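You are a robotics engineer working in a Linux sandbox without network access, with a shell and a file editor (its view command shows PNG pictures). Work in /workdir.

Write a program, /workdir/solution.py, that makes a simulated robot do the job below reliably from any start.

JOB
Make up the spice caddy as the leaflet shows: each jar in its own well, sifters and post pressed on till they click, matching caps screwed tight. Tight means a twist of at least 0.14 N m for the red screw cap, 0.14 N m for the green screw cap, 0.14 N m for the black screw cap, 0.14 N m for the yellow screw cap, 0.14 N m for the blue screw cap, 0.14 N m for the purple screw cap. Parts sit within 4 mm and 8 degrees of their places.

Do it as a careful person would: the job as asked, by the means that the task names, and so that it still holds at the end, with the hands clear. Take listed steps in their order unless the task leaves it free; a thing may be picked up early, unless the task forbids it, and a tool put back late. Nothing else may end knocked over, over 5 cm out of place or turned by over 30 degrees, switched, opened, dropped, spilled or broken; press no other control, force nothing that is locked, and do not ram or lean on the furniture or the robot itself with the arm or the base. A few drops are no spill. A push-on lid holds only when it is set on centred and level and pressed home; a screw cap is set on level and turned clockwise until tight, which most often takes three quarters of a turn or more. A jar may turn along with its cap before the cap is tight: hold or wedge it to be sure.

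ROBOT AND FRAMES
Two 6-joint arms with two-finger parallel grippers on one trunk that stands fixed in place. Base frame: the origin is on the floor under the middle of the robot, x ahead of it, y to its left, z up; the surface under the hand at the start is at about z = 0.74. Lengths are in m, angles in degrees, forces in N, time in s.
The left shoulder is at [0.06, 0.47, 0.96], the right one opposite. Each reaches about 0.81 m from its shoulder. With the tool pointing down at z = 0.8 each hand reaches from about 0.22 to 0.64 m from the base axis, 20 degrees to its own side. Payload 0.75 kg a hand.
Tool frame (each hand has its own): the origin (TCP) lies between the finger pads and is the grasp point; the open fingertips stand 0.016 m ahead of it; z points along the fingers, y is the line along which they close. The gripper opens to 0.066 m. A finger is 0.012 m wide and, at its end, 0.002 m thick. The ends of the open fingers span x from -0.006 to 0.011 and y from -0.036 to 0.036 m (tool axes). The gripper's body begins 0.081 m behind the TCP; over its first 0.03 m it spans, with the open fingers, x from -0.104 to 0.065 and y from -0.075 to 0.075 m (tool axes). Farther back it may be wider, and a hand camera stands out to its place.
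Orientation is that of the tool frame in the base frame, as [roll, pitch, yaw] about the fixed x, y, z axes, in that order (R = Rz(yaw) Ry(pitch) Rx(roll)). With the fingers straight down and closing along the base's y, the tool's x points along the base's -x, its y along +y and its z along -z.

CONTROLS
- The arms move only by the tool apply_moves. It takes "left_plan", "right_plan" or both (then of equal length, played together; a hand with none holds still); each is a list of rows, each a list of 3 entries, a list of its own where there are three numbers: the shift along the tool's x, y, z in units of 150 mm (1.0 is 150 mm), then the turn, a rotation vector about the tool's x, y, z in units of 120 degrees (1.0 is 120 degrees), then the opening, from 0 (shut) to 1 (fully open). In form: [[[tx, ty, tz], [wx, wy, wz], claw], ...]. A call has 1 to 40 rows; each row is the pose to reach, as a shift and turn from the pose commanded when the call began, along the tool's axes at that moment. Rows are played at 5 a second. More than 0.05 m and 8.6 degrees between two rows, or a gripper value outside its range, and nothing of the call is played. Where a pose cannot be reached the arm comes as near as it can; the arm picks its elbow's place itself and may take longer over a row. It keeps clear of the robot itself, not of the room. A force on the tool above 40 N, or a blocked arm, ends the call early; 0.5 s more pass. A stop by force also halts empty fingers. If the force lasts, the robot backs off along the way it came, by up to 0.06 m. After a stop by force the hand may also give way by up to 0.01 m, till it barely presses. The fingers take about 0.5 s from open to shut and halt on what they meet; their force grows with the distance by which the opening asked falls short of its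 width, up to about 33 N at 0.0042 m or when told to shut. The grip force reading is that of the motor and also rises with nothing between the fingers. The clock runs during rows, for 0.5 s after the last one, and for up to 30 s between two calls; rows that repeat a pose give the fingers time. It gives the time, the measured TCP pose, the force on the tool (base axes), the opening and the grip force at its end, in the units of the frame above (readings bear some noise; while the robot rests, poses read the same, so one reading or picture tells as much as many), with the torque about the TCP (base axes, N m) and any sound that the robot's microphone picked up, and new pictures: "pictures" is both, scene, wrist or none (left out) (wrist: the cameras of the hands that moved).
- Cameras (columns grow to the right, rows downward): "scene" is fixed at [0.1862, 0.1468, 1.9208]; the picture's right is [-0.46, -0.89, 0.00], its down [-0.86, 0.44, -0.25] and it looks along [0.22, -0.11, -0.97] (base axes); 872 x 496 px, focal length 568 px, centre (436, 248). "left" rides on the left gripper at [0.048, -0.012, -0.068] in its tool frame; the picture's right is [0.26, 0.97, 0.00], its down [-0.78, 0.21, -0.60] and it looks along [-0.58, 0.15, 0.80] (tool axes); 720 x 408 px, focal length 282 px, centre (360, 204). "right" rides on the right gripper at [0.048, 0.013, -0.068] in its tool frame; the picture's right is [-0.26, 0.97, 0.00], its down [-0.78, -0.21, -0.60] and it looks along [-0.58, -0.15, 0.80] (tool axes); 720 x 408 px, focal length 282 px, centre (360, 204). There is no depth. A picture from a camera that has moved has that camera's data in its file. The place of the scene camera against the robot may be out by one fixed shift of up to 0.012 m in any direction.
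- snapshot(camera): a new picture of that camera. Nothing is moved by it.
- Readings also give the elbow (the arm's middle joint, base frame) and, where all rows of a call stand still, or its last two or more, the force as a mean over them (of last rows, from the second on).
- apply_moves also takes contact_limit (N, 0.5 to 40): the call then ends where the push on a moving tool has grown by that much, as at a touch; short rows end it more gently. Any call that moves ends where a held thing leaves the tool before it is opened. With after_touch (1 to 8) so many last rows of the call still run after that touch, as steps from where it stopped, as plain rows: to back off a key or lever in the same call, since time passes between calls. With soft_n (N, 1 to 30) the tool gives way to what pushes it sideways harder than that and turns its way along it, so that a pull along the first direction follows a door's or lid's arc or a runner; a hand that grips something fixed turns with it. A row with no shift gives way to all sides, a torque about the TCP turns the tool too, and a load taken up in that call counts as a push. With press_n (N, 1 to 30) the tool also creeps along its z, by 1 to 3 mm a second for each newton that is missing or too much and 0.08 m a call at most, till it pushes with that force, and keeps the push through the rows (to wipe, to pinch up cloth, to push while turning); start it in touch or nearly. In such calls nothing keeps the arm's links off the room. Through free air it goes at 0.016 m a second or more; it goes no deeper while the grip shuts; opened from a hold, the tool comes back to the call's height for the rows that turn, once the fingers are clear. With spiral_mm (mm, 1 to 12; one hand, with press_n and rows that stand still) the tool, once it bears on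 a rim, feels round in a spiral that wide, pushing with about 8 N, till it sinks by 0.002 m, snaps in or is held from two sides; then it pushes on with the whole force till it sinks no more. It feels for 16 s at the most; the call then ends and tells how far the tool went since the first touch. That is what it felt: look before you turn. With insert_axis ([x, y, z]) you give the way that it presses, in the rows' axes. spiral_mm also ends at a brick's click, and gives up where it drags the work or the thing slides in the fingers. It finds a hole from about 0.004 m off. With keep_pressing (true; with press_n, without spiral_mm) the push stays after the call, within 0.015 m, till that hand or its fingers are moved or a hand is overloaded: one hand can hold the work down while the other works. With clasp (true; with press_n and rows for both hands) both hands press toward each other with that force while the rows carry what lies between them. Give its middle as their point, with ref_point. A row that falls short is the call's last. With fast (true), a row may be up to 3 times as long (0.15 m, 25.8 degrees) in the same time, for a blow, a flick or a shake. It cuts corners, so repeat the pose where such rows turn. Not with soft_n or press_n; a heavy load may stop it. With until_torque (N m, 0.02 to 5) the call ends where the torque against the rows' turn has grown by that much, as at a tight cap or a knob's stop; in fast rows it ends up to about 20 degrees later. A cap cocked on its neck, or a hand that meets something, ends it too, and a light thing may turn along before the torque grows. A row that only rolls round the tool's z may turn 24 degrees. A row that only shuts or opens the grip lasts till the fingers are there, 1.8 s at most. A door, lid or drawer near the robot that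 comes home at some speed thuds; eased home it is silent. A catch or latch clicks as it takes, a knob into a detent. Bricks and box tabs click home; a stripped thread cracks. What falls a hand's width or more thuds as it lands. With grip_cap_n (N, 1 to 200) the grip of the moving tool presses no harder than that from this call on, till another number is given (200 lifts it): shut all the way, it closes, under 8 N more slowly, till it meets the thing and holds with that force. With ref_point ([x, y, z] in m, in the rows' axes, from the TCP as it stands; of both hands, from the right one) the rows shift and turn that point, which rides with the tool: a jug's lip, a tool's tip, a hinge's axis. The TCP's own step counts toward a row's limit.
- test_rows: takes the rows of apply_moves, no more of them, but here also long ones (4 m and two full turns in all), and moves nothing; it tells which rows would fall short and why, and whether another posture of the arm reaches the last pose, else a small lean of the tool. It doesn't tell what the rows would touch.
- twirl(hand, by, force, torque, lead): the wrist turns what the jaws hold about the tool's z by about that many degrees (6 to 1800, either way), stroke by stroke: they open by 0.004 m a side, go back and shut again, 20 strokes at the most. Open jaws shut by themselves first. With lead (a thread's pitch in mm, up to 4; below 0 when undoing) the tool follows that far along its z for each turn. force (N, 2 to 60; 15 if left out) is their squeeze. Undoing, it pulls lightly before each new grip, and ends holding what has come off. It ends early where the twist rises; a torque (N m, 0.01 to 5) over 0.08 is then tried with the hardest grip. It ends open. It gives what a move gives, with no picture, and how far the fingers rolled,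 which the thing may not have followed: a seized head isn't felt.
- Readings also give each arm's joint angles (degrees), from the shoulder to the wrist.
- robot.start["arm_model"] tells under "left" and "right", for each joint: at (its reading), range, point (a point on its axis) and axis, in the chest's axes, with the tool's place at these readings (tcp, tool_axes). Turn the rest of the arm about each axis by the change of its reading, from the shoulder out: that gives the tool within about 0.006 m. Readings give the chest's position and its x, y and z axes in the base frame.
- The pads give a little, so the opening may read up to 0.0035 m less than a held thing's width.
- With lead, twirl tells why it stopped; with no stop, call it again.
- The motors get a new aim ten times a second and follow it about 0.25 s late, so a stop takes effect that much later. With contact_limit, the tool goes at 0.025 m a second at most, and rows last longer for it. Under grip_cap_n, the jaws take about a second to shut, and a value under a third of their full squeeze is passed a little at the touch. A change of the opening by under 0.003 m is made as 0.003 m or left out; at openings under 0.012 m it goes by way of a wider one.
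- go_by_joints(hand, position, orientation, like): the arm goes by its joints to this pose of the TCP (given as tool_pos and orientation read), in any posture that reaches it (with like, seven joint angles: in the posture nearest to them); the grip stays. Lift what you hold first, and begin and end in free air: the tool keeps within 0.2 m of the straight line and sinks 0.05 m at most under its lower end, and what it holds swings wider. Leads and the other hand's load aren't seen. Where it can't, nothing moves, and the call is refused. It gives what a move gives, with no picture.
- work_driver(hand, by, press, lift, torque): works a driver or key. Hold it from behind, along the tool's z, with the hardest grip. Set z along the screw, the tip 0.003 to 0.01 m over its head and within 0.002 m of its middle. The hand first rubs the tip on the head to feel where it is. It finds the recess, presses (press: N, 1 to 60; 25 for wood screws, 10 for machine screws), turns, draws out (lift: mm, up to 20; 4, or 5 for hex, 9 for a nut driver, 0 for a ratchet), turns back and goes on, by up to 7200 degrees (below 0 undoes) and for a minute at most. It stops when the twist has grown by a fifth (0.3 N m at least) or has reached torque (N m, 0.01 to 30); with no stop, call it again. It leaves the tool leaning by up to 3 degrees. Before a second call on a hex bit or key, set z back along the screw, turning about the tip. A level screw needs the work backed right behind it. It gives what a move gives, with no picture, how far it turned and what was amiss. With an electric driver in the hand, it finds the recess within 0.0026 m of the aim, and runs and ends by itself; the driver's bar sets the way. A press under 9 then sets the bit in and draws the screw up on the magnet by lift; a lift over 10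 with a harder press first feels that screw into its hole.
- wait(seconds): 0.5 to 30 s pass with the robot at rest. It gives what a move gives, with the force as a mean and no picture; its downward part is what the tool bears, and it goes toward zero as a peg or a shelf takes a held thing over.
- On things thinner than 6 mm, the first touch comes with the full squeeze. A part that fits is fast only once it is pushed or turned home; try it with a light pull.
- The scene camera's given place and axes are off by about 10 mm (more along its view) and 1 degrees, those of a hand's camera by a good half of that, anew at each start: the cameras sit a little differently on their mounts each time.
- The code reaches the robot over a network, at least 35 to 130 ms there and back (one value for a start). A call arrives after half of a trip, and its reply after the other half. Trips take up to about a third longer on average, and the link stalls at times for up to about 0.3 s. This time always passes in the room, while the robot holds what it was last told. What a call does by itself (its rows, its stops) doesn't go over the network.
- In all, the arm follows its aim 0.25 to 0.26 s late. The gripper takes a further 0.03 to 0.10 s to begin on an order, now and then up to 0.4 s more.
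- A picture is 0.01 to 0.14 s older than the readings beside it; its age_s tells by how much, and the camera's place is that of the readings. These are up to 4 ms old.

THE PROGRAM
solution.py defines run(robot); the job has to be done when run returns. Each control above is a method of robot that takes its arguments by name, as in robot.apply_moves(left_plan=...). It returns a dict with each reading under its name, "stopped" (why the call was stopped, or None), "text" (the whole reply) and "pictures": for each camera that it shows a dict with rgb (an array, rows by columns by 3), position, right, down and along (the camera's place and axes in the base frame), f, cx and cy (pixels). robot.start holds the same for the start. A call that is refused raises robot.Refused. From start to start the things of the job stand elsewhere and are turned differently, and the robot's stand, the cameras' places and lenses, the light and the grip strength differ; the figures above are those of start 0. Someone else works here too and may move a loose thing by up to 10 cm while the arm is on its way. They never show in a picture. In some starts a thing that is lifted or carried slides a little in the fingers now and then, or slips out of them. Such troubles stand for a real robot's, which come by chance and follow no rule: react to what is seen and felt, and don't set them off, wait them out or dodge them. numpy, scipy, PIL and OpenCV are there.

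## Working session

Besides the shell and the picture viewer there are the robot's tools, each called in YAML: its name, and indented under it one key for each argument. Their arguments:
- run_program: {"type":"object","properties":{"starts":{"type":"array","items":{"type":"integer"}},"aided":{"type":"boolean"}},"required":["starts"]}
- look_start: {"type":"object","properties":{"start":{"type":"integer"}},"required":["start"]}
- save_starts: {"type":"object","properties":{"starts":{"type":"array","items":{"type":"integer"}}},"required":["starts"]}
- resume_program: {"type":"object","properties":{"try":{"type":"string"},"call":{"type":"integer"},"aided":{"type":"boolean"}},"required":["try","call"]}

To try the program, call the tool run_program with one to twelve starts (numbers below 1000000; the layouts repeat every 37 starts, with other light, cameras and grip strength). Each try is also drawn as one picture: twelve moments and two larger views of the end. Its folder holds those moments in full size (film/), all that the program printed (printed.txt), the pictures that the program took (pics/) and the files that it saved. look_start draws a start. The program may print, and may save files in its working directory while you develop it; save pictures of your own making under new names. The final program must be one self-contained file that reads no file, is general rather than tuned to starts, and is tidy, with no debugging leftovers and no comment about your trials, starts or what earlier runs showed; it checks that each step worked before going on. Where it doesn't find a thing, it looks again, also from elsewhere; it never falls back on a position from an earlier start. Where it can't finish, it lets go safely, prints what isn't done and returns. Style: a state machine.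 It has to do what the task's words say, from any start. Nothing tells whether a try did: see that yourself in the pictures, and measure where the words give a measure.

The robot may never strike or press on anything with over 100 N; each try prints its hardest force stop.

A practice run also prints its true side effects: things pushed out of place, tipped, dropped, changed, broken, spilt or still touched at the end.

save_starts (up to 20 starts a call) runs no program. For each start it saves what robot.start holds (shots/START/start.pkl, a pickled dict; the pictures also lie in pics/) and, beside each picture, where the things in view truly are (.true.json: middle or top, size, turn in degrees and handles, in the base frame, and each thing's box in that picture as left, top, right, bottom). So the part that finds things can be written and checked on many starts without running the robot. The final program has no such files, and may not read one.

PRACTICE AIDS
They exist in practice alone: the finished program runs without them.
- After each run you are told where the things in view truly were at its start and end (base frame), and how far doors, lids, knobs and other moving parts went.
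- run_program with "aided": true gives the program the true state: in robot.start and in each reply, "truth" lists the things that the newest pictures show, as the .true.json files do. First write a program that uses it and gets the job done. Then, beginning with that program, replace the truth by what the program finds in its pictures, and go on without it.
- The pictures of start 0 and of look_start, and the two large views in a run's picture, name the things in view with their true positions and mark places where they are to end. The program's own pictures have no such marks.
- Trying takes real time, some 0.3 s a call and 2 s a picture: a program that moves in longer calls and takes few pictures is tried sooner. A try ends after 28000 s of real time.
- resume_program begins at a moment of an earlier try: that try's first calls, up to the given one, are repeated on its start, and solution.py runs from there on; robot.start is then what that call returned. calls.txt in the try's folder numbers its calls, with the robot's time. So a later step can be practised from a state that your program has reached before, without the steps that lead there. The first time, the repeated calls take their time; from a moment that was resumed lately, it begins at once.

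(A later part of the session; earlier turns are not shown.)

```bash
cd /workdir && cat src/h_job.py
```

```text
# ---------------------------------------------------------------- the job

PRESS_FORCES = (9, 15, 20, 25, 30)
THREAD_PITCH, STROKE, TIGHT_TWIST = 0.003, rad(160), 0.38
SEATED_WITHIN = {"jar": (0.011, 0.007, 9), "sifter": (0.004, 0.006, 6), "cap": (0.004, 0.003, 6)}
PECKS = np.r_[np.zeros((2, 2)), 0.0026 * turn(2, rad([0, 180, 60, 240, 120, 300]))[:, :2, 0]]
SIDE_GLANCES = ((0.05, 0, -0.015), (0.035, 0, -0.01), (0.025, 0, 0), (-0.03, 0, -0.01))
ASKEW = rad(9)
PASSING_LINE = -0.07
MOST_ROUNDS = 200


class Job:
    """The state machine: each state is a method that returns the next one."""

    def __init__(self, robot):
        self.arms = [Arm(robot, "right"), Arm(robot, "left")]
        self.arm = self.fitter = self.arms[1]
        self.room = Room(self.fitter)
        self.scout = Scout(self.room, self.arms)
        self.part, self.grasp, self.seat, self.goal, self.avoid = self.room.caddy, 0, None, None, ()
        self.surveyed, self.mapped, self.rounds = False, False, 0
        self.faults = Trouble, robot.Refused, ValueError, LookupError, cv2.error

    # ---- taking stock

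    def survey(self):
        """Calibrates both arms and finds everything on the table; is done twice if the map has gaps."""
        scout = self.scout
        for arm in self.arms:
            scout.calibrate_on_caddy(arm)
            scout.scan_side(arm, 10)
        scout.find_prints()
        complete = scout.map_room()
        scout.find_prints()
        scout.find_post()
        self.surveyed, self.mapped = True, complete or self.surveyed
        return self.choose

    def search(self):
        """Looks for a missing part patch by patch, outward from where it or its like was seen last."""
        scout, part, room = self.scout, self.part, self.room
        alike = [p.centre for p in room.things() if p.kind in (part.kind, "caddy")]
        likely = np.r_[(np.mean(alike, 0) if part.last_seen is None else part.last_seen)[:2], 0]
        patches = grid(room.front + np.arange(0.07, 0.5, 0.14), room.wall - np.arange(0.08, TABLE_WIDTH, 0.15), (0,))
        around = np.linspace(-0.06, 0.06, 5)
        for middle in [likely] + sorted(patches, key=lambda place: norm(place - likely)):
            self.arm = self.nearest_arm(middle)
            scout.scan(self.arm, grid(around, around, (TABLE + 0.05,)) + middle, 4)
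            scout.find_prints()
            scout.find_post()
            if part.pose is None and part.kind in TOPS:
                scout.find_tumbled(self.arm, part)
            if part.pose is not None:
                return self.choose
        part.failures += 3
        raise Trouble(f"the {part} is nowhere to be seen")

    def choose(self):
        """Takes up the next part in the leaflet's order."""
        room, missing = self.room, self.scout.missing()
        self.rounds += 1
        if room.caddy.given_up or self.rounds > MOST_ROUNDS:
            return self.finish
        if not self.mapped:
            return self.survey
        if missing:
            self.part = missing[0]
            return self.search
        self.scout.views, self.scout.sightings = [], []
        due = list(filter(room.is_due, room.loose))
        if not due:
            return self.finish
        berth = room.caddy.pose
        if well_reach(berth) > WELL_REACH and not any(p.done for p in room.loose[3:]):
            self.part, berth = room.caddy, caddy_berth(room)
        if berth is None:
            raise Trouble("there is no room for the caddy within reach")
        blockers = [p for p in in_the_way(room, berth) if p.failures < 5]
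        D("berth", berth[:2, 3].round(3), *blockers) if blockers or berth is not room.caddy.pose else 0  #D
        if blockers:
            self.part = min(blockers, key=lambda p: (p.failures, tilt_of(p.pose) > 45))
            self.seat, self.avoid = None, between(room.caddy.pose, berth, 4)
        elif berth is not room.caddy.pose:
            self.seat, self.avoid = berth, ()
        else:
            self.part = min(due, key=attrgetter("rank"))
            self.seat, self.avoid = room.seat_of(self.part), ()
            if room.on_seat(self.part):
                return self.check
        return self.plan

    # ---- fetching a part

    def plan(self):
        """Settles the arm and the grasp. What hems the part in, or lies where it is to be passed on, goes first."""
        room, part = self.room, self.part
        free = any(len(usable_grasps(room, arm, part, part.pose)[0]) for arm in self.arms)
        crowded = np.array([room.front + 0.07, PASSING_LINE]) if free else part.centre[:2]
        gaps = {p: norm(p.centre[:2] - crowded) for p in room.things() if p in room.loose and not p.done}
        neighbours = [p for p in sorted(gaps, key=gaps.get) if gaps[p] < 0.15 and p is not part][:2]
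        passed_in_vain = free and part.moves and gaps.get(part, 1) < 0.15
        aside, choice = [*self.avoid, shift(*crowded, TABLE)], None
        for mover, seat, avoid in [(part, self.seat, self.avoid)] + [(p, None, aside) for p in neighbours]:
            mover.last_seen = mover.centre
            plan = plan_move(room, self.arms, mover, seat, avoid)
            choice = (mover, avoid, plan) if plan else choice
            if plan and (plan[-1] is seat or not passed_in_vain):
                break
        if choice:
            self.part, self.avoid, (self.arm, self.grasp, self.seat) = choice
            part.failures += self.part is not part
            return self.approach
        self.arm = self.nearest_arm(part.centre)
        if part.failures % 3 == 1:
            for doubted in [part] + neighbours:
                self.scout.examine(self.arm, doubted, spread=LOOSE / 3)
        raise Trouble(f"there is no way to take the {part}")

    def approach(self):
        """Looks at the part again from just before it."""
        arm, part, grasps, views = self.arm, self.part, grasps_of(self.part.kind), []
        grasp, back = grasps.poses[self.grasp], shift(z=-BACK_OFF[part.kind])
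        stops = arm.joints_for(part.pose @ grasp @ back @ frame(origin=[*SIDE_GLANCES, TCP]))
        handy = (joint_room(stops) > 0) & (self.room.clearance(arm, stops, WIDEST) > 0.015)
        for joints in [*stops[:-1][handy[:-1]][:1], stops[-1]]:
            self.scout.travel(arm, joints)
            views.append(arm.view())
        fit = self.scout.update(part, views)
        if not fit or not fit.evidence[-1].telling:
            self.scout.examine(arm, part, views[-1:])
            self.scout.travel(arm, arm.joints_for(part.pose @ grasp @ back))
        if norm(part.centre - part.last_seen) > 0.012:
            part.moves += 1
            return self.choose
        arm.open_to(grasps.openings[self.grasp])
        return self.take

    def take(self):
        arm, part, grasps = self.arm, self.part, grasps_of(self.part.kind)
        self.grip(part.pose @ grasps.poses[self.grasp], grasps.widths[self.grasp])
        if part.kind == "caddy":
            return self.slide
        height = SINK[part.kind] + 0.018 if self.room.on_caddy(part) else 0.025
        arm.held, arm.in_hand, arm.sounds = part, inv(grasps.squared[self.grasp]), ""
        self.goal, part.pose = part.pose, None
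        self.lift(height)
        return self.deliver

    def slide(self):
        arm, caddy = self.arm, self.part
        hold, bias = inv(caddy.pose) @ arm.pose, arm.bias
        for pushed in in_the_way(self.room, self.seat):
            pushed.lose()
        try:
            for _ in range(2):
                arm.glide(self.seat @ hold, 0.01)
        finally:
            arm.bias = bias
            self.room.move_caddy(on_table(arm.pose @ inv(hold)))
        self.let_go()
        self.scout.examine(arm, caddy)
        caddy.moves += 1
        caddy.failures += caddy.moves > 2
        return self.choose

    def deliver(self):
        """Decides, from how the part really sits in the hand, whether it goes to its seat or is put down."""
        arm, part = self.arm, self.part
        measured = self.scout.check_hold(arm)
        slid_back = norm(centre_of(part.kind, arm.pose @ arm.in_hand) - centre_of(part.kind, self.goal)) < 0.012
        if slid_back:
            return self.set_down
        if measured and self.seat is not None and not part.given_up:
            goal = self.place_for_held(self.room.seat_of(part))
            if goal is not None:
                self.goal = goal
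                return self.insert
        goal = self.place_for_held(None, self.avoid)
        self.goal = self.goal if goal is None else goal
        self.hover(0.025)
        return self.set_down

    def set_down(self):
        arm, part = self.arm, self.part
        on_edge = part.kind in TOPS and tilt_of(self.goal) > 60
        if self.lower(-0.006 if on_edge else -0.0005, tolerance=0.004) > 0.012:
            raise Trouble(f"something is under the {part}")
        part.moves += 1
        self.let_go()
        part.pose = self.room.settled(part.kind, toppled(part.kind, part.pose) if part.kind in TOPS else part.pose)
        if not self.scout.update(part, [arm.view()]):
            self.scout.examine(arm, part)
        return self.choose

    # ---- fitting it

    def insert(self):
        """Measures the seat afresh and lowers the part onto it."""
        arm, part, room = self.arm, self.part, self.room
        sink, on_seat = SINK[part.kind], inv(room.seat_of(part)) @ self.goal
        self.scout.examine(arm, room.base_of(part), near=self.above_goal(HOVER[part.kind]))
        self.goal = room.seat_of(part) @ on_seat
        self.hover(HOVER[part.kind])
        if part.kind == "post":
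            self.lower(HOVER["post"] - 0.022, tolerance=0.002, depth=0.005)
        axis = arm.in_hand[:3, 2]
        for aside in np.diff(PECKS, axis=0, prepend=0):
            self.goal = shift(*aside) @ self.goal
            self.lower(sink + 0.002, tolerance=0.0011, depth=0.002)
            high = self.lower(sink - 0.005, tolerance=0.0018, longest=0.004)
            if high < sink - 0.0025 and not arm.clicked:
                high = self.lower(-0.001, tolerance=0.004, longest=0.008)
            if high < 0.005 or arm.clicked:
                return self.press_home if part.kind in ("sifter", "post") else self.release
            arm.glide(shift(z=sink + 0.012) @ self.goal @ inv(arm.in_hand), 0.012)
            self.recheck_hold()
            if axis @ arm.in_hand[:3, 2] < np.cos(ASKEW):
                break
        arm.glide(shift(z=HOVER[part.kind] - sink - 0.012) @ arm.pose, 0.012)
        raise Trouble(f"the {part} does not go in")

    def press_home(self):
        self.press_till_click(self.arm.in_hand[:3, 3], PRESS_FORCES[:-1])
        return self.release

    def release(self):
        self.let_go()
        self.part.home = self.arm.clicked
        return self.check

    def check(self):
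        """Looks at how the part sits, and at what is left to do about it."""
        part = self.part
        if part.home and part.kind in ("sifter", "post"):
            part.pose, part.done = self.room.seat_of(part), True
            return self.choose
        if part.kind == "post":
            part.pose = self.room.seat_of(part)
            return self.tamp
        if not any(self.looks_seated() for _ in range(2)):
            part.failures += 1
            return self.plan if not part.given_up else self.choose
        if part.kind == "jar":
            part.pose, part.done = self.room.seat_of(part), True
        return {"jar": self.choose, "sifter": self.tamp, "cap": self.reach_cap}[part.kind]

    def tamp(self):
        """Presses on the part's top with the shut fingertips."""
        arm, part = self.fitter, self.part
        self.arm, top = arm, carry(part.pose, UP * HEIGHTS[part.kind])
        goal = self.from_above(top, 0.0) @ shift(*-FINGERTIP)
        self.scout.travel(arm, arm.joints_for(arm.within_reach(shift(z=0.02) @ goal)))
        arm.open_to(0)
        arm.sounds = ""
        felt = arm.creep(shift(z=-0.008) @ goal, -UP, FINGERTIP, longest=0.008) > 0.002
        if felt:
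            self.press_till_click(FINGERTIP, PRESS_FORCES)
        part.home = arm.clicked
        arm.glide(shift(z=0.03) @ goal)
        arm.open_to(WIDEST)
        if part.home:
            return self.check
        if not felt:
            part.lose()
        raise Trouble(f"the {part} did not click")

    def reach_cap(self):
        """Brings the open hand over the cap on its jar."""
        self.arm = arm = self.fitter
        self.scout.travel(arm, arm.joints_for(arm.within_reach(shift(z=0.035) @ self.round_cap())))
        return self.screw

    def screw(self):
        """Turns the cap clockwise, stroke by stroke, till a fresh grip finds it tight."""
        arm, cap = self.arm, self.part
        for _ in range(8):
            arm.open_to(0.06)
            arm.roll_to(-STROKE, 20)
            if not self.scout.update(cap, [arm.view()]):
                raise Trouble(f"the {cap} is not to be seen on its jar")
            self.grip(self.round_cap(), 2 * CAP_RADIUS)
            arm.press(3)
            if cap.home and self.bears_twist():
                self.let_go()
                return self.check_cap
            cap.home = arm.roll_to(STROKE, until_torque=0.17) and self.bears_twist()
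            turned = arm.read[5] + STROKE
            cap.pose = shift(z=-THREAD_PITCH * turned / rad(360)) @ cap.pose @ frame(turn(2, -turned))
            arm.press(0)
        raise Trouble(f"the {cap} does not get tight")

    def check_cap(self):
        """A tight cap is level and has gone down its thread."""
        cap = self.part
        self.scout.examine(self.arm, cap, spread=LOOSE / 3)
        _, high, tilt = self.misfit()
        D(" screwed", cap, "aside %.1f high %.1f tilt %.1f" % (_ * 1e3, high * 1e3, tilt))  #D
        if high > -0.0015 or tilt > 6:
            raise Trouble(f"the {cap} is not down on its jar")
        cap.done = True
        return self.choose

    # ---- trouble and the end

    def setback(self, trouble):
        """Tells of a step that failed and counts it against the part."""
        print(f"Setback with the {self.part}: {str(trouble).split(';')[0]}")
        self.part.failures, self.part.trouble = self.part.failures + 1, str(trouble)
        self.arm.shunned.append(self.arm.read)
        return self.recover if self.part.failures < 2 * MOST_FAILURES else self.finish

    def recover(self):
        """Gets the hand clear after a step that failed, with the part if it is still held."""
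        arm, part = self.arm, self.arm.held
        arm.ease_off()
        if part and arm.width < 0.008:
            part.last_seen, arm.held = arm.pose[:3, 3], None
        if not arm.held:
            self.let_go()
            return self.choose
        if arm.clicked:
            return self.release
        self.lift(0.03)
        if part.failures % 2 == 0:
            self.seat = None
        return self.deliver if part.failures % 3 else self.abandon

    def abandon(self):
        """Lowers the held part over a free spot till it touches, however it hangs, and lets go."""
        arm, part, avoid = self.arm, self.arm.held, [self.room.caddy.pose]
        place = self.place_for_held(None, avoid)
        if place is None:
            places, costs = standing_places(self.room, arm, part, avoid)
            goal, rise = self.from_above(places[costs.argmin(), :3, 3] + UP * 0.02, arm.read[5]), HEIGHTS[part.kind]
        else:
            goal, rise = place @ inv(arm.in_hand), 0.05
        self.scout.travel(arm, arm.joints_for(arm.within_reach(shift(z=rise) @ goal)))
        arm.creep(arm.within_reach(goal), -UP, tolerance=0.01, longest=0.01)
        self.let_go()
        part.lose()
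        return self.choose

    def finish(self):
        """Puts down what is still held, takes both hands out of the way and tells what is not done."""
        for _, arm in itertools.product(range(2), self.arms):
            try:
                self.arm = arm
                if arm.held:
                    self.abandon()
                self.scout.park(arm)
            except self.faults as trouble:
                print(f"The {arm.side} arm is not parked: {trouble}")
        left = [part for part in self.room.loose if not part.done]
        for part in left:
            print(f"Not done: the {part} ({part.trouble or self.room.caddy.trouble or 'an earlier step is open'})")
        if not left:
            print("The spice caddy is made up.")

    # ---- motions and measures that the states share

    def nearest_arm(self, point):
        return min(self.arms, key=lambda arm: norm(arm.shoulder - point))

    def place_for_held(self, seat, avoid=()):
        """The best pose for the held part, on a seat or else on the table; None if there is none."""
        arm = self.arm
        hold = inv(arm.in_hand)[None], np.array([arm.width]), np.zeros(1)
        return best_place(self.room, arm, arm.held, hold, seat, avoid)[2]

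    def above_goal(self, height):
        """The posture that holds the part this high over where it is to go."""
        return self.arm.joints_for(self.arm.within_reach(shift(z=height) @ self.goal @ inv(self.arm.in_hand)))

    def hover(self, height):
        """Holds the part over where it is to go, once it has stopped shifting in the fingers."""
        for _ in range(3):
            self.scout.travel(self.arm, self.above_goal(height))
            if self.recheck_hold() < 0.003:
                break

    def recheck_hold(self):
        """Gives how far the part has shifted in the fingers; if a round one has spun, its goal spins along."""
        before = self.arm.in_hand
        self.scout.check_hold(self.arm)
        change = inv(before) @ self.arm.in_hand
        if self.part.kind != "jar":
            self.goal = self.goal @ frame(turn(2, yaw_of(change)))
        return norm(change[:3, 3])

    def lift(self, height):
        """Raises the hand, drawing it away from the wall as far as the window sill demands."""
        arm, room = self.arm, self.room
        ends = [shift(0, -aside, height) @ arm.pose for aside in (0, 0.012, 0.025, 0.045)]
        clear = [self.clearance_to(end, room.things(), ground=False) for end in ends]
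        arm.glide(ends[np.argmax(np.minimum(clear, 0.012))], 0.012)

    def clearance_to(self, end, without, **options):
        """How near the arm comes to anything on the straight way to a pose."""
        arm = self.arm
        joints = arm.joints_for(between(arm.pose, arm.within_reach(end), 5)[1:])
        return self.room.clearance(arm, joints, arm.width, without, **options).min()

    def lower(self, height, **care):
        """Lowers the held part to this height over where it is to go; gives the height it got to."""
        arm = self.arm
        return height + arm.creep(shift(z=height) @ self.goal @ inv(arm.in_hand), -UP, arm.in_hand[:3, 3], **care)

    def round_cap(self):
        """The tool pose that begins a stroke, with the fingertips clear of the jar's shoulders."""
        return self.from_above(self.part.centre + UP * 0.007, -STROKE) @ shift(x=-0.001)

    def from_above(self, point, roll):
        """The tool pose that points straight down at a point, with the last joint at roll."""
        joints = self.arm.joints_for(self.arm.within_reach(frame(pointing(0), point)))
        return frame(self.arm.tool_at(np.r_[joints[:5], roll])[:3, :3], point)

    def misfit(self):
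        """How far the part is beside and above its seat, and by how many degrees it leans."""
        offset = (self.part.pose - self.room.seat_of(self.part))[:3, 3]
        return norm(offset[:2]), offset[2], tilt_of(self.part.pose)

    def looks_seated(self):
        self.scout.examine(self.arm, self.part, spread=LOOSE / 3)
        D(" check", self.part, np.multiply(self.misfit(), (1e3, 1e3, 1)).round(1), self.part.home)  #D
        return np.less_equal(self.misfit(), SEATED_WITHIN[self.part.kind]).all()

    def grip(self, goal, width):
        """Brings the open fingers to the goal and shuts them on something of this width."""
        arm = self.arm
        short = arm.creep(goal, goal[:3, 2], tolerance=0.0013)
        if short > 0.004:
            raise Trouble(f"the fingers did not get round the {self.part}")
        if short > 0.001:
            arm.press(0)
        if short < -0.003:
            arm.creep(goal, -goal[:3, 2], tolerance=0.0013, depth=0.002)
        arm.open_to(0)
        D(" grip", arm.width)  #D
        if not -0.004 < arm.width - width < 0.0015:
            raise Trouble(f"the fingers did not close on the {self.part}")

    def let_go(self):
        """Takes the push off, opens a little, backs off and opens wide."""
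        arm, room = self.arm, self.room
        arm.press(0)
        if arm.held:
            arm.held.pose, arm.held = arm.pose @ arm.in_hand, None
        arm.open_to(arm.width + 0.012)
        if room.clearance(arm, arm.read[None], WIDEST)[0] < 0.02:
            ways = unit(UP * np.array([[0], [1], [9]]) - arm.pose[:3, 2]) * BACK_OFF[self.part.kind]
            ends = [shift(*way) @ arm.pose for way in ways]
            clear = [self.clearance_to(end, [self.part]) for end in ends]
            arm.glide(ends[np.argmax(np.minimum(clear, 0.012) - (0, 0.003, 0.005))], 0.015)
        arm.open_to(WIDEST)

    def press_till_click(self, point, forces):
        """Presses ever harder, unless the part gives way without a click."""
        arm, lowest = self.arm, self.arm.pose[2, 3] - SINK[self.part.kind]
        for force in forces:
            if not arm.clicked and arm.pose[2, 3] > lowest:
                arm.press(force, point)
                D("  press", force, arm.force, arm.pose[2, 3].round(4), arm.sounds)  #D

    def bears_twist(self):
        """Turns on by small steps; gives whether the cap then holds against the full twist."""
        arm = self.arm
        for _ in range(14):
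            arm.roll_to(min(arm.aim[5] + rad(1.3), JOINT_HIGH[5]))
            D("  twist", deg(arm.read[5]).round(1), deg(arm.aim - arm.read)[5].round(1), arm.twist, arm.width)  #D
            if arm.twist >= TIGHT_TWIST:
                return True
        return False


def run(robot):
    job = Job(robot)
    state = job.choose
    while state != job.finish:
        try:
            D("STATE", state.__name__, job.part, job.arm.side)  #D
            state = state()
        except job.faults as trouble:
            D("TROUBLE", job.part, trouble, "" if isinstance(trouble, Trouble) else _tb.format_exc())  #D
            state = job.setback(trouble)
    job.finish()
```

```bash
cd /workdir && cat src/d_find.py; cat src/e_arm.py
```

```text
# ---------------------------------------------------------------- finding parts

def word_poses(view, kind, name, homography, level):
    """Poses of a part that put its print where a word is seen, given the print's direction that runs level."""
    layout = next(layout for word, layout in prints_of(kind, name) if word == name)[:3] @ turn(2, level)
    homography, pitch, reach = homography @ turn(2, level), norm(layout[:, 0]), 0.6 * stencil(name)[1][0]
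    rays = view.rays(mapped(homography, [(-reach, 0), (reach, 0)]))
    if rays[:, 2].max() > -0.1:
        return []
    first, last = rays / -rays[:, 2:]
    middle = view.camera[:3, 3] + (first + last) * reach * pitch / norm(last - first)
    across, slopes = unit(last - first), rad(np.arange(-45, 136, 3))[:, None]
    downs = np.cos(slopes) * np.cross(across, UP) - np.sin(slopes) * UP
    pixels = view.project(inv(view.camera), np.r_[[middle], middle + downs * pitch])
    miss = norm(pixels[1:] - pixels[0] - homography[:2, 1], axis=1) / norm(homography[:2, 1])
    likely = (miss < 0.35) & (miss <= np.roll(miss, 1)) & (miss < np.roll(miss, -1))
    if kind != "jar":
        likely &= slopes[:, 0] < rad(50)
    a, b = unit(layout[:, :2].T)
    on_part = inv(frame(np.c_[a, b, np.cross(a, b)], layout[:, 2]))
    return [frame(np.c_[across, down, np.cross(across, down)], middle) @ on_part for down in downs[likely]]


def explained(view, pixel, parts):
    """Whether a print of one of the parts lies at this pixel."""
    spots = [(p.pose @ layout)[:3, 2] for p in parts for _, layout in prints_of(p.kind, p.name)]
    return bool(spots) and norm(view.project(inv(view.camera), spots) - pixel, axis=1).min() < 7


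def level_map(view, middle, pitch, half):
    """The map from a level grid round a point to the picture, and which cells are seen well."""
    layout = print_at(middle, (1, 0, 0), (0, 1, 0), pitch)
    homography = view.lens @ inv(view.camera)[:3] @ layout
    x, y, z = middle - view.camera[:3, 3]
    x, y = x + pitch * np.arange(-half[0], half[0] + 1), y + pitch * np.arange(-half[1], half[1] + 1)[:, None]
    ahead = x * view.camera[0, 2] + y * view.camera[1, 2] + z * view.camera[2, 2] > 0
    return homography, ahead & (x * x + y * y < 3 * z * z) & (cut_out(view.free * 255, homography, half) > 250)


def peaks_in(scores, least, apart):
    """Rows and columns of the local maxima above least, the best first."""
    tops = np.argwhere((scores > least) & (scores >= cv2.dilate(scores, np.ones((apart, apart)))))
    return tops[np.argsort(-scores[tuple(tops.T)])]


def sifter_guesses(view):
    """(score, pixel, pose) for each dark spot that eight others surround evenly, at whatever slant."""
    shade = np.log(cv2.GaussianBlur(view.grey, (3, 3), 0.5) + 0.004)
    dark = cv2.morphologyEx(shade, cv2.MORPH_BLACKHAT, np.ones((13, 13)))
    cores = np.uint8(dark > np.maximum(0.35, 0.5 * cv2.dilate(dark, np.ones((5, 5)))))
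    _, _, stats, spots = cv2.connectedComponentsWithStats(cores, connectivity=4)
    spots, guesses = spots[(stats[:, 4] > 2) & (stats[:, 2:4].max(1) < 24)], []
    for middle in spots if len(spots) > 8 else ():
        ring = (spots - middle)[np.argsort(norm(spots - middle, axis=1))[1:9]]
        round_ring = ring @ np.linalg.cholesky(inv(ring.T @ ring / 4 + 0.01 * np.eye(2))) @ (1, -1j)
        order = np.argsort(np.angle(round_ring))
        score = abs(np.fft.fft(round_ring[order])[1]) / 8
        if score > 0.99:
            holes = np.c_[DOT_SPOTS / 1000, np.full(9, SIFTER_TOP)]
            _, turns, origins, _ = cv2.solvePnPGeneric(holes, np.r_[[middle], middle + ring[order]], view.lens, None,
                                                       flags=cv2.SOLVEPNP_IPPE)
            poses = [view.camera @ from_twist(np.r_[spin, origin].ravel()) for spin, origin in zip(turns, origins)]
            guesses += [(pose[2, 2] + ring.std() / 10, middle, pose) for pose in poses if np.isfinite(pose).all()]
    return guesses


def guesses_in(view, kind, name):
    """(score, pixel, pose) for each place in a view where the part's print seems to be."""
    if kind == "sifter":
        view.dots = sifter_guesses(view) if view.dots is None else view.dots
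        return view.dots
    view.words = read_words(view.grey) if view.words is None else view.words
    return [(score - (level > 0), homography[:2, 2], pose)
            for score, word, homography in view.words if word == name or kind == "caddy"
            for level in rad(range(0, 360, 360 if kind == "caddy" else 45))
            for pose in word_poses(view, kind, word, homography, level)]


def credible(fit, outline=0.56):
    """Whether the fit is that of a real part which rests on something."""
    return (fit.witnesses >= 2 and fit.outline > outline and (fit.prints > 0.7 or not fit.name)
            and -0.005 < floor_of(fit.kind, fit.pose) < 0.135)


def find_caddy(view):
    """The fit of the caddy to one view, or None."""
    for _, _, pose in guesses_in(view, "caddy", ""):
        fit = Fit([view], "caddy", "", pose, (25, 10, 3))
        if fit.prints > 2.4:
            return fit
    return None


def find_by_print(views, kind, name, others):
    """The best supported fit of a jar, cap or sifter that is none of the other parts."""
    guesses = sorted(((score, view, pixel, pose) for view in views
                      for score, pixel, pose in guesses_in(view, kind, name)), key=lambda g: -g[0])
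    fits, tried = [], 0
    for _, view, pixel, pose in guesses:
        if not -0.03 < floor_of(kind, pose) < 0.14 or explained(view, pixel, others + fits):
            continue
        fit = Fit([view], kind, name, pose, (4, 3))
        if fit.prints > 0.4:
            tried += 1
            fit = Fit(views, kind, name, fit.pose, (14, 6, 3, 2))
            apart = [norm(centre_of(kind, fit.pose) - centre_of(p.kind, p.pose)) for p in others]
            if credible(fit) and min(apart, default=1) > 0.02:
                fits.append(fit)
        if tried > 12 or (fits and kind == "sifter"):
            break
    return max(fits, key=by_support, default=None)


MAP_MIDDLE, MAP_PITCH, MAP_HALF = np.array([0.52, 0.1]), 0.004, (100, 180)


def table_map(views, height, parts, edges=None):
    """Log colours of a level plane: the median of the views, without the parts and cut to the table."""
    layers = []
    for view in views:
        homography, seen = level_map(view, np.r_[MAP_MIDDLE, TABLE + height], MAP_PITCH, MAP_HALF)
        covered = np.zeros_like(view.free)
        for part in parts:
            pixels = view.project(inv(view.camera) @ part.pose, hull_of(part.kind))
            cv2.fillConvexPoly(covered, cv2.convexHull(np.int32(pixels)), 255)
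        layer = np.minimum(cut_out(cv2.blur(view.rgb, (3, 3)), homography, MAP_HALF), 254)
        layer[~seen | (cut_out(covered, homography, MAP_HALF) > 0)] = 255
        layers.append(layer)
    layers = np.sort(layers, 0)
    count = (layers < 255).sum(0, keepdims=True)
    colours = np.take_along_axis(layers, np.maximum(count - 1, 0) // 2, 0)[0]
    blank = count[0, :, :, 0] == 0
    if edges:
        y, x = (np.indices(blank.shape).T * MAP_PITCH + (MAP_MIDDLE - np.multiply(MAP_HALF, MAP_PITCH))[::-1]).T
        blank |= (x < edges[0]) | (y > edges[1] + 0.01) | (y < edges[1] - TABLE_WIDTH + 0.02)
    colours[blank] = np.median(colours[~blank], 0)
    return np.log(np.float32(colours) + 3)


def best_places(image, yaws, score_of, count, apart):
    """The (score, pose on the table) at which score_of peaks on the table map, turned by each yaw."""
    half, maps = (max(MAP_HALF),) * 2, []
    for yaw in yaws:
        to_map = slide(*MAP_HALF) @ turn(2, yaw)
        turned = cv2.warpAffine(image, (to_map @ slide(-half[0], -half[1]))[:2], (2 * half[0] + 1,) * 2,
                                flags=cv2.INTER_LINEAR | cv2.WARP_INVERSE_MAP, borderMode=cv2.BORDER_REPLICATE)
        maps.append(cut_out(score_of(turned), slide(*half) @ turn(2, -yaw), MAP_HALF))
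    best, which = np.max(maps, 0), np.argmax(maps, 0)
    return [(best[row, column],
             frame(turn(2, yaws[which[row, column]]),
                   np.r_[MAP_MIDDLE + (np.array([column, row]) - MAP_HALF) * MAP_PITCH, TABLE]))
            for row, column in peaks_in(best, 0, apart)[:count]]


def patch(image, x, y, size_x, size_y):
    """At each cell, the mean over a rectangle whose middle lies (x, y) m away."""
    x, y, size_x, size_y = np.int32(np.round(np.array([x, y, size_x, size_y]) / MAP_PITCH))
    return np.roll(cv2.blur(image, (size_x | 1, size_y | 1)), (-y, -x), (0, 1))


def find_table_edges(views, parts):
    """The x of the table's front edge and the y of the wall at its left, which its right edge tells too."""
    colours = table_map(views, 0, parts)
    wood = colours[..., 0] - colours[..., 2]
    ahead, leftward = np.median(np.diff(wood[70:290], axis=1), 0), np.median(np.diff(wood[:, 50:150], axis=0), 1)
    edges = []
    for axis, low, high, steps in ((0, 0.13, 0.38, ahead),
                                   (1, 0.56, 0.81, np.roll(leftward, round(TABLE_WIDTH / MAP_PITCH)) - leftward)):
        places = MAP_MIDDLE[axis] + (np.arange(len(steps)) + 0.5 - MAP_HALF[axis]) * MAP_PITCH
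        steps = np.maximum(steps, 1e-6) * ((places > low) & (places < high))
        top = np.convolve(steps, (1, 1, 1), "same").argmax()
        edges.append(np.average(places[top - 1:top + 2], weights=steps[top - 1:top + 2]))
    return edges


def find_pads(colours):
    """The poses of the mat and the board, which the parts may lie on."""
    def framed(image):
        sides = [patch(image, *(out * (PAD_HALF + 0.005)), *size) - patch(image, *(out * (PAD_HALF - 0.005)), *size)
                 for out in np.r_[np.eye(2), -np.eye(2)] for size in [(1 - abs(out)) * PAD_HALF * 1.8]]
        return sum(np.sqrt(norm(side, axis=2)) for side in sides) / 4
    hues = colours - 0.6 * colours.mean(2, keepdims=True)
    return [pose for score, pose in best_places(hues, rad(np.arange(-21, 22, 1.5)), framed, 2, 111) if score > 0.3]


def find_leaflet(colours):
    """The pose of the middle of the leaflet's lower edge."""
    def pale_behind(image):
        return patch(image, 0.005, 0, 0, 2 * LEAFLET_HALF[1]) - patch(image, -0.005, 0, 0, 2 * LEAFLET_HALF[1])
    places = best_places(colours[..., 2] - 0.7 * colours[..., 0], rad(np.arange(-21, 22, 1.5)), pale_behind, 30, 21)
    return next((pose for _, pose in places if 0.6 < pose[0, 3] < 0.88 and -0.2 < pose[1, 3] < 0.25), None)


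def fit_post(views, guesses):
    """The best fit of the post from some guesses, each taken either way round."""
    for reaches in ((10, 8, 6, 4, 3), (6, 4, 3, 2)):
        best = max((Fit(views, "post", "", pose, reaches) for guess in guesses for pose in end_for_end("post", guess)),
                   key=by_support)
        guesses = [best.pose @ shift(z=along) for along in (-0.005, 0.005)]
    return best


def find_post(views, others, edges):
    """The best supported fit of the post, found as a lying dumbbell or a raised knob, redder than the table."""
    def dumbbell(image):
        inside = (patch(image, 0, 0, 0.09, 0.012) + patch(image, 0.058, 0, 0.026, 0.026)
                  + patch(image, -0.058, 0, 0.026, 0.026))
        around = sum(patch(image, 0, 0.022 * side, 0.09, 0.008) + patch(image, 0.088 * side, 0, 0.02, 0.026)
                     for side in (1, -1))
        return inside / 3 - around / 4

    def knob(image):
        return patch(image, 0, 0, 0.022, 0.022) - patch(image, 0, 0, 0.08, 0.08)

    lying = [frame(turn(1, np.pi / 2), UP * 0.02) @ shift(z=along - POST_TOP / 2) for along in (-0.014, 0, 0.014)]
    stances = (0.022, range(0, 180, 5), dumbbell, lying), (0.133, [0], knob, [shift(z=PAD / 2)])
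    for height, yaws, shape, guesses in stances:
        colours = table_map(views, height, others, edges)
        redness = colours[..., 0] - colours[..., 1]
        redness = np.clip((redness - np.median(redness) - 0.03) / 0.1, 0, 1)
        for _, place in best_places(redness, rad(yaws), shape, 3, 9):
            near = sorted(views, key=lambda v: norm(carry(v.camera, UP * 0.15) - place[:3, 3]))[:10]
            best = fit_post(near, place @ guesses)
            if credible(best):
                return best
    return None


def find_tumbled(views, kind, room):
    """The fit of a sifter's or cap's outline, flat or on edge, at a spot that stands out from the table."""
    def blob(image):
        return patch(image, 0, 0, size, size) - patch(image, 0, 0, 0.08, 0.08)

    size, others = {"sifter": 0.028, "cap": 0.044}[kind], room.things()
    colours = table_map(views, 0.026, others, (room.front, room.wall))
    colours -= cv2.medianBlur(np.uint8(colours * 45), 25) / 45
    oddness = np.minimum(norm(colours - 0.8 * colours.mean(2, keepdims=True), axis=2), 0.6)
    on_edge = frame(turn(2, rad(range(0, 180, 20)))) @ on_its_side(kind)
    flat = frame(origin=grid(*[np.linspace(-0.012, 0.012, 5)] * 2, (0,)))
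    for _, place in best_places(oddness, [0], blob, 12, 11):
        place[2, 3] = room.ground(place[:3, 3])
        rough = max((Fit(views, kind, "", pose, (12, 9, 6, 4), FLAT) for pose in place @ on_edge), key=by_support)
        best = best_fit(views, Part(kind), [rough.pose, *place @ flat], 4, RESTING)
        D("  blob", _.round(2), place[:2, 3].round(3), best)  #D
        apart = [distance_to(p.kind, centre_of(kind, inv(p.pose) @ best.pose)) for p in others]
        if credible(best, 0.7) and min(apart) > 0.003:
            return best
    return None
# ---------------------------------------------------------------- arms

# What an arm's readings may be out by: its joints, its camera's mount and its base.
ERROR_SPREAD = np.array([.016, .008, .008, .05, .025, .035, .007, .007, .007, .004, .004, .006,
                         .004, .007, 1e-5, .004, .003, .002])
PLAY, SAG = rad([0.5, 1.45, 0.8, 0.15, 0, 0.5]) / 2, rad([0, -0.35, 0, 0, 0, 0])
STIFFNESS = np.array([2, 4.7, 3.5, 1.6, 1.6, 0.5]) / rad(1)
WIDEST = 0.066
# A push back (N) that is more than the joints' friction explains.
BLOCKED = 20
TCP, FINGERTIP = np.zeros(3), np.array([0.003, 0, 0.016])


class Trouble(Exception):
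    """A step did not work out; the job takes stock and tries again."""


def between(first, last, count):
    """Poses evenly spaced on the straight way from one to another, both included."""
    spin = to_rotvec(last[:3, :3] @ first[:3, :3].T)
    return np.array([frame(from_rotvec(spin * t) @ first[:3, :3], first[:3, 3] + (last - first)[:3, 3] * t)
                     for t in np.linspace(0, 1, count)])


def resampled(points, lengths):
    """The polyline cut into equal pieces no longer than 1, given the lengths of its sections."""
    run = np.r_[0, np.cumsum(lengths + 1e-9)]
    at = np.linspace(0, run[-1], int(run[-1]) + 2)
    return np.transpose([np.interp(at, run, column) for column in np.transpose(points)])


def in_steps(path, step):
    return resampled(path, abs(np.diff(path, axis=0)).max(1) / step)


class Arm:
    """One arm, steered by its joint readings so as to make up for its play and softness."""

    def __init__(self, robot, side):
        self.robot, self.side, self.shoulder = robot, side, SHOULDERS[side]
        self.errors = np.zeros(len(ERROR_SPREAD))
        self.claw, self.held, self.in_hand, self.sounds = 1.0, None, None, ""
        self.shunned, self.way_back, self.wedging = [], None, False
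        self.note(robot.start)
        self.aim, self.bias = self.read, SAG
        picture = robot.start["pictures"][side]
        u, _, v = np.linalg.svd(np.c_[picture["right"], picture["down"], picture["along"]])
        self.given_mount = inv(forward(side, self.read)) @ frame(u @ v, picture["position"])
        self.last_view = View(self, picture)

    def note(self, reply):
        roll, pitch, yaw = rad(reply[self.side + "_orientation"])
        rotation = turn(2, yaw) @ turn(1, pitch) @ turn(0, roll)
        self.read = inverse(self.side, frame(rotation, reply[self.side + "_tool_pos"]))
        self.force, self.twist = np.array(reply[self.side + "_contact_force"]), reply[self.side + "_ft_torque"][2]
        self.width = reply[self.side + "_width"]
        self.sounds += str(reply.get("heard") or "")
        self.reply = reply  #D

    def base(self, errors):
        return shift(*self.shoulder) @ from_twist(errors[12:]) @ shift(*-self.shoulder)

    def camera_at(self, read, errors):
        return self.base(errors) @ forward(self.side, read + errors[:6]) @ self.given_mount @ from_twist(errors[6:12])

    def tool_at(self, read):
        return self.base(self.errors) @ forward(self.side, read + self.errors[:6])

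    def joints_for(self, pose):
        return inverse(self.side, inv(self.base(self.errors)) @ pose) - self.errors[:6]

    def reaches(self, pose):
        return joint_room(self.joints_for(pose)) > 0

    def within_reach(self, pose):
        """The pose, drawn in level toward the shoulder if it is too far away."""
        wrist = carry(pose, -UP * HAND) - self.shoulder
        excess = norm(wrist[:2]) - np.sqrt(max(0.596 ** 2 - wrist[2] ** 2, 0))
        return shift(*-unit(wrist[:2]) * max(excess, 0)) @ pose

    @property
    def mount(self):
        return self.given_mount @ from_twist(self.errors[6:12])

    @property
    def pose(self):
        return self.tool_at(self.read)

    @property
    def clicked(self):
        """Whether something has clicked home, and has not popped off again."""
        return max(self.sounds.rfind("snap"), self.sounds.rfind("click")) > self.sounds.rfind("pop")

    @property
    def slack(self):
        return np.clip(self.aim - self.read - self.bias, -PLAY, PLAY)

    def jacobian(self, point):
        """How each joint turns the tool and moves a point that rides with it (base axes)."""
        here, moved = self.pose, self.tool_at(self.read + np.eye(6) * 1e-5)
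        return 1e5 * np.transpose([np.r_[to_rotvec(m[:3, :3] @ here[:3, :3].T), carry(m - here, point)] for m in moved])

    def play(self, aims, **options):
        """Sends joint aims as rows. Any stop but the one asked for is trouble."""
        steps = inv(forward(self.side, self.aim)) @ forward(self.side, np.array(aims))
        twists = np.unwrap([to_twist(step) for step in steps], axis=0)
        rows = [[(t[3:] / 0.15).tolist(), (deg(t[:3]) / 120).tolist(), self.claw] for t in twists]
        reply = self.robot.apply_moves(**{self.side + "_plan": rows}, **options)
        self.note(reply)
        first, self.aim = self.aim, self.read if reply["stopped"] else aims[-1]
        if reply["stopped"] and "torque" not in reply["stopped"]:
            path = in_steps(np.r_[[first], aims] - self.bias, rad(0.5))
            path = path[:norm(path - self.read, axis=1).argmin() + 1][-13:]
            path += np.outer(np.linspace(0, 1, len(path)), self.read - path[-1])
            self.way_back = None if "left the tool" in reply["stopped"] else path[::-1]
            raise Trouble(reply["stopped"])
        return reply

    def sweep(self, aims, step=0.04):
        """Goes through joint aims in rows of at most step (m)."""
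        aims = in_steps(np.r_[[self.aim], aims], rad(1))
        poses = forward(self.side, aims)
        change = np.diff(poses, axis=0)
        rows = resampled(aims, np.maximum(norm(change[:, :3, 3], axis=1) / step,
                                          norm(change[:, :3, :3], axis=(1, 2)) / rad(8.2) / np.sqrt(2)))[1:]
        for part in np.array_split(rows, (len(rows) + 20) // 21):
            self.play(part)

    def learn(self, motion, gain):
        """Updates how far the aims must lie beyond the readings, given which way each joint ran."""
        miss = self.aim - self.read - self.bias
        self.bias = self.bias + gain * (miss - np.where(motion != 0, motion * PLAY, np.clip(miss, -PLAY, PLAY)))

    def follow(self, path, step=0.04):
        path = in_steps(np.r_[[self.read], path], rad(0.5))
        slacks = [self.slack]
        for motion in np.diff(path, axis=0):
            slacks.append(np.clip(slacks[-1] + 2 * motion, -PLAY, PLAY))
        self.sweep((path + self.bias + slacks)[1:], step)
        if abs(self.read - path[-1]).max() > rad(7):
            D("short", deg(self.read - path[-1]).round(1), self.reply["text"][:300])  #D
            self.aim, self.bias = self.read, SAG
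            raise Trouble("the arm fell short")
        motion = path[-1] - path[max(-len(path), -8)]
        self.learn(np.sign(motion) * (abs(motion) > rad(0.3)), 0.5)

    def resync(self):
        """In free air, a large bias means that the commanded pose is not where it is thought to be."""
        if abs(self.bias - SAG)[[0, 1, 2, 4]].max() > rad(2):
            D("resync", deg(self.bias).round(1))  #D
            self.aim, self.bias = self.aim - self.bias + SAG, SAG

    def glide(self, goal, step=0.025):
        path = self.joints_for(between(self.pose, self.within_reach(goal), 8)[1:])
        self.follow(np.clip(path, JOINT_LOW - rad(3), JOINT_HIGH + rad(3)), step)

    def nudge(self, goal, point, way, push=0.0):
        """One small step, made with as few of the big joints as will do; gives how far it is meant to go."""
        before, slack, slopes = self.read, self.slack, self.jacobian(point)
        wanted, best = self.joints_for(goal) - before, (np.inf,)
        weighted = np.r_[slopes[:3] / rad(0.8), (np.eye(3) - 0.75 * np.outer(way, way)) @ slopes[3:] / 0.0003]
        for big in grid((0, 1), (0, 1), (0, 1)):
            motion = np.linalg.lstsq(weighted * np.r_[big, 1, 1, 1], weighted @ wanted, rcond=1e-4)[0]
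            unrest = big @ np.where((motion * slack)[:3] < 0, 1.5, 0.3)
            best = min(best, (norm(weighted @ (motion - wanted)) ** 2 + unrest, motion), key=by_cost)
        motion = best[1]
        self.sweep([before + motion + self.bias + np.clip(slack + 12 * motion, -PLAY, PLAY)
                    + push * way @ slopes[3:] / STIFFNESS], 0.009)
        if not push:
            self.learn(np.sign(self.read - before) * (abs(self.read - before) > rad(0.15)), 0.3)
        return way @ slopes[3:] @ motion

    def creep(self, goal, way, point=TCP, tolerance=0.0015, longest=0.02, depth=0.001):
        """Steps along way to the goal, keeping a point on the line; gives how far short it stalled."""
        def offsets():
            error = carry(goal - self.pose, point)
            return error @ way, norm(error - error @ way * way)

        push, (ahead, aside) = 0.0, offsets()
        trace = []  #D
        for count in range(16):
            in_line = aside < tolerance * max(1, count / 8)
            if (ahead < depth and in_line) or push > 6:
                break
            step = min(max(ahead * 0.6, 0.003), ahead, longest) if in_line else min((ahead - 0.001) / 2, longest)
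            step = max(step, 0.0016) if in_line else max(step, min(0, ahead + 0.002))
            meant = self.nudge(shift(*way * (step - ahead)) @ goal, point, way, push)
            before, (ahead, aside) = ahead, offsets()
            stuck = meant > 0.0007 and before - ahead < meant / 4
            push = (push + (4 if self.force @ way < -7 else 1.5)) * stuck
            trace.append("%.1f/%.1f" % (ahead * 1e3, aside * 1e3))  #D
            if before - ahead < meant / 2 and self.force @ way < -BLOCKED:
                break
        D("  creep", *trace, self.force.round())  #D
        return ahead

    def press(self, force, point=TCP):
        """Bears straight down with about that force (N) from where the tool is."""
        load = -force * self.jacobian(point)[5] / STIFFNESS
        self.sweep([self.read + self.bias + load + np.sign(load) * PLAY * (0, 1, 1, 0, 0, 0)], 0.01)

    def ease_off(self):
        """Stops pushing, and goes a little way back if the last move ran into something."""
        self.bias = SAG
        try:
            if self.way_back is None:
                self.press(0)
            else:
                self.follow(self.way_back, 0.012)
        finally:
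            self.way_back = None

    def roll_to(self, angle, step=10, **options):
        """Turns the last joint alone, by step degrees a row; gives whether that was stopped."""
        ends = np.array([self.aim, np.r_[self.aim[:5], angle]])
        return bool(self.play(in_steps(ends, rad(step))[1:], **options)["stopped"])

    def open_to(self, width):
        claw, self.claw = self.claw, float(min(1, width / WIDEST))
        if claw != self.claw:
            self.play([self.aim])

    def view(self):
        picture = self.play([self.aim], pictures="wrist")["pictures"][self.side]
        self.last_view = View(self, picture)
        return self.last_view
```

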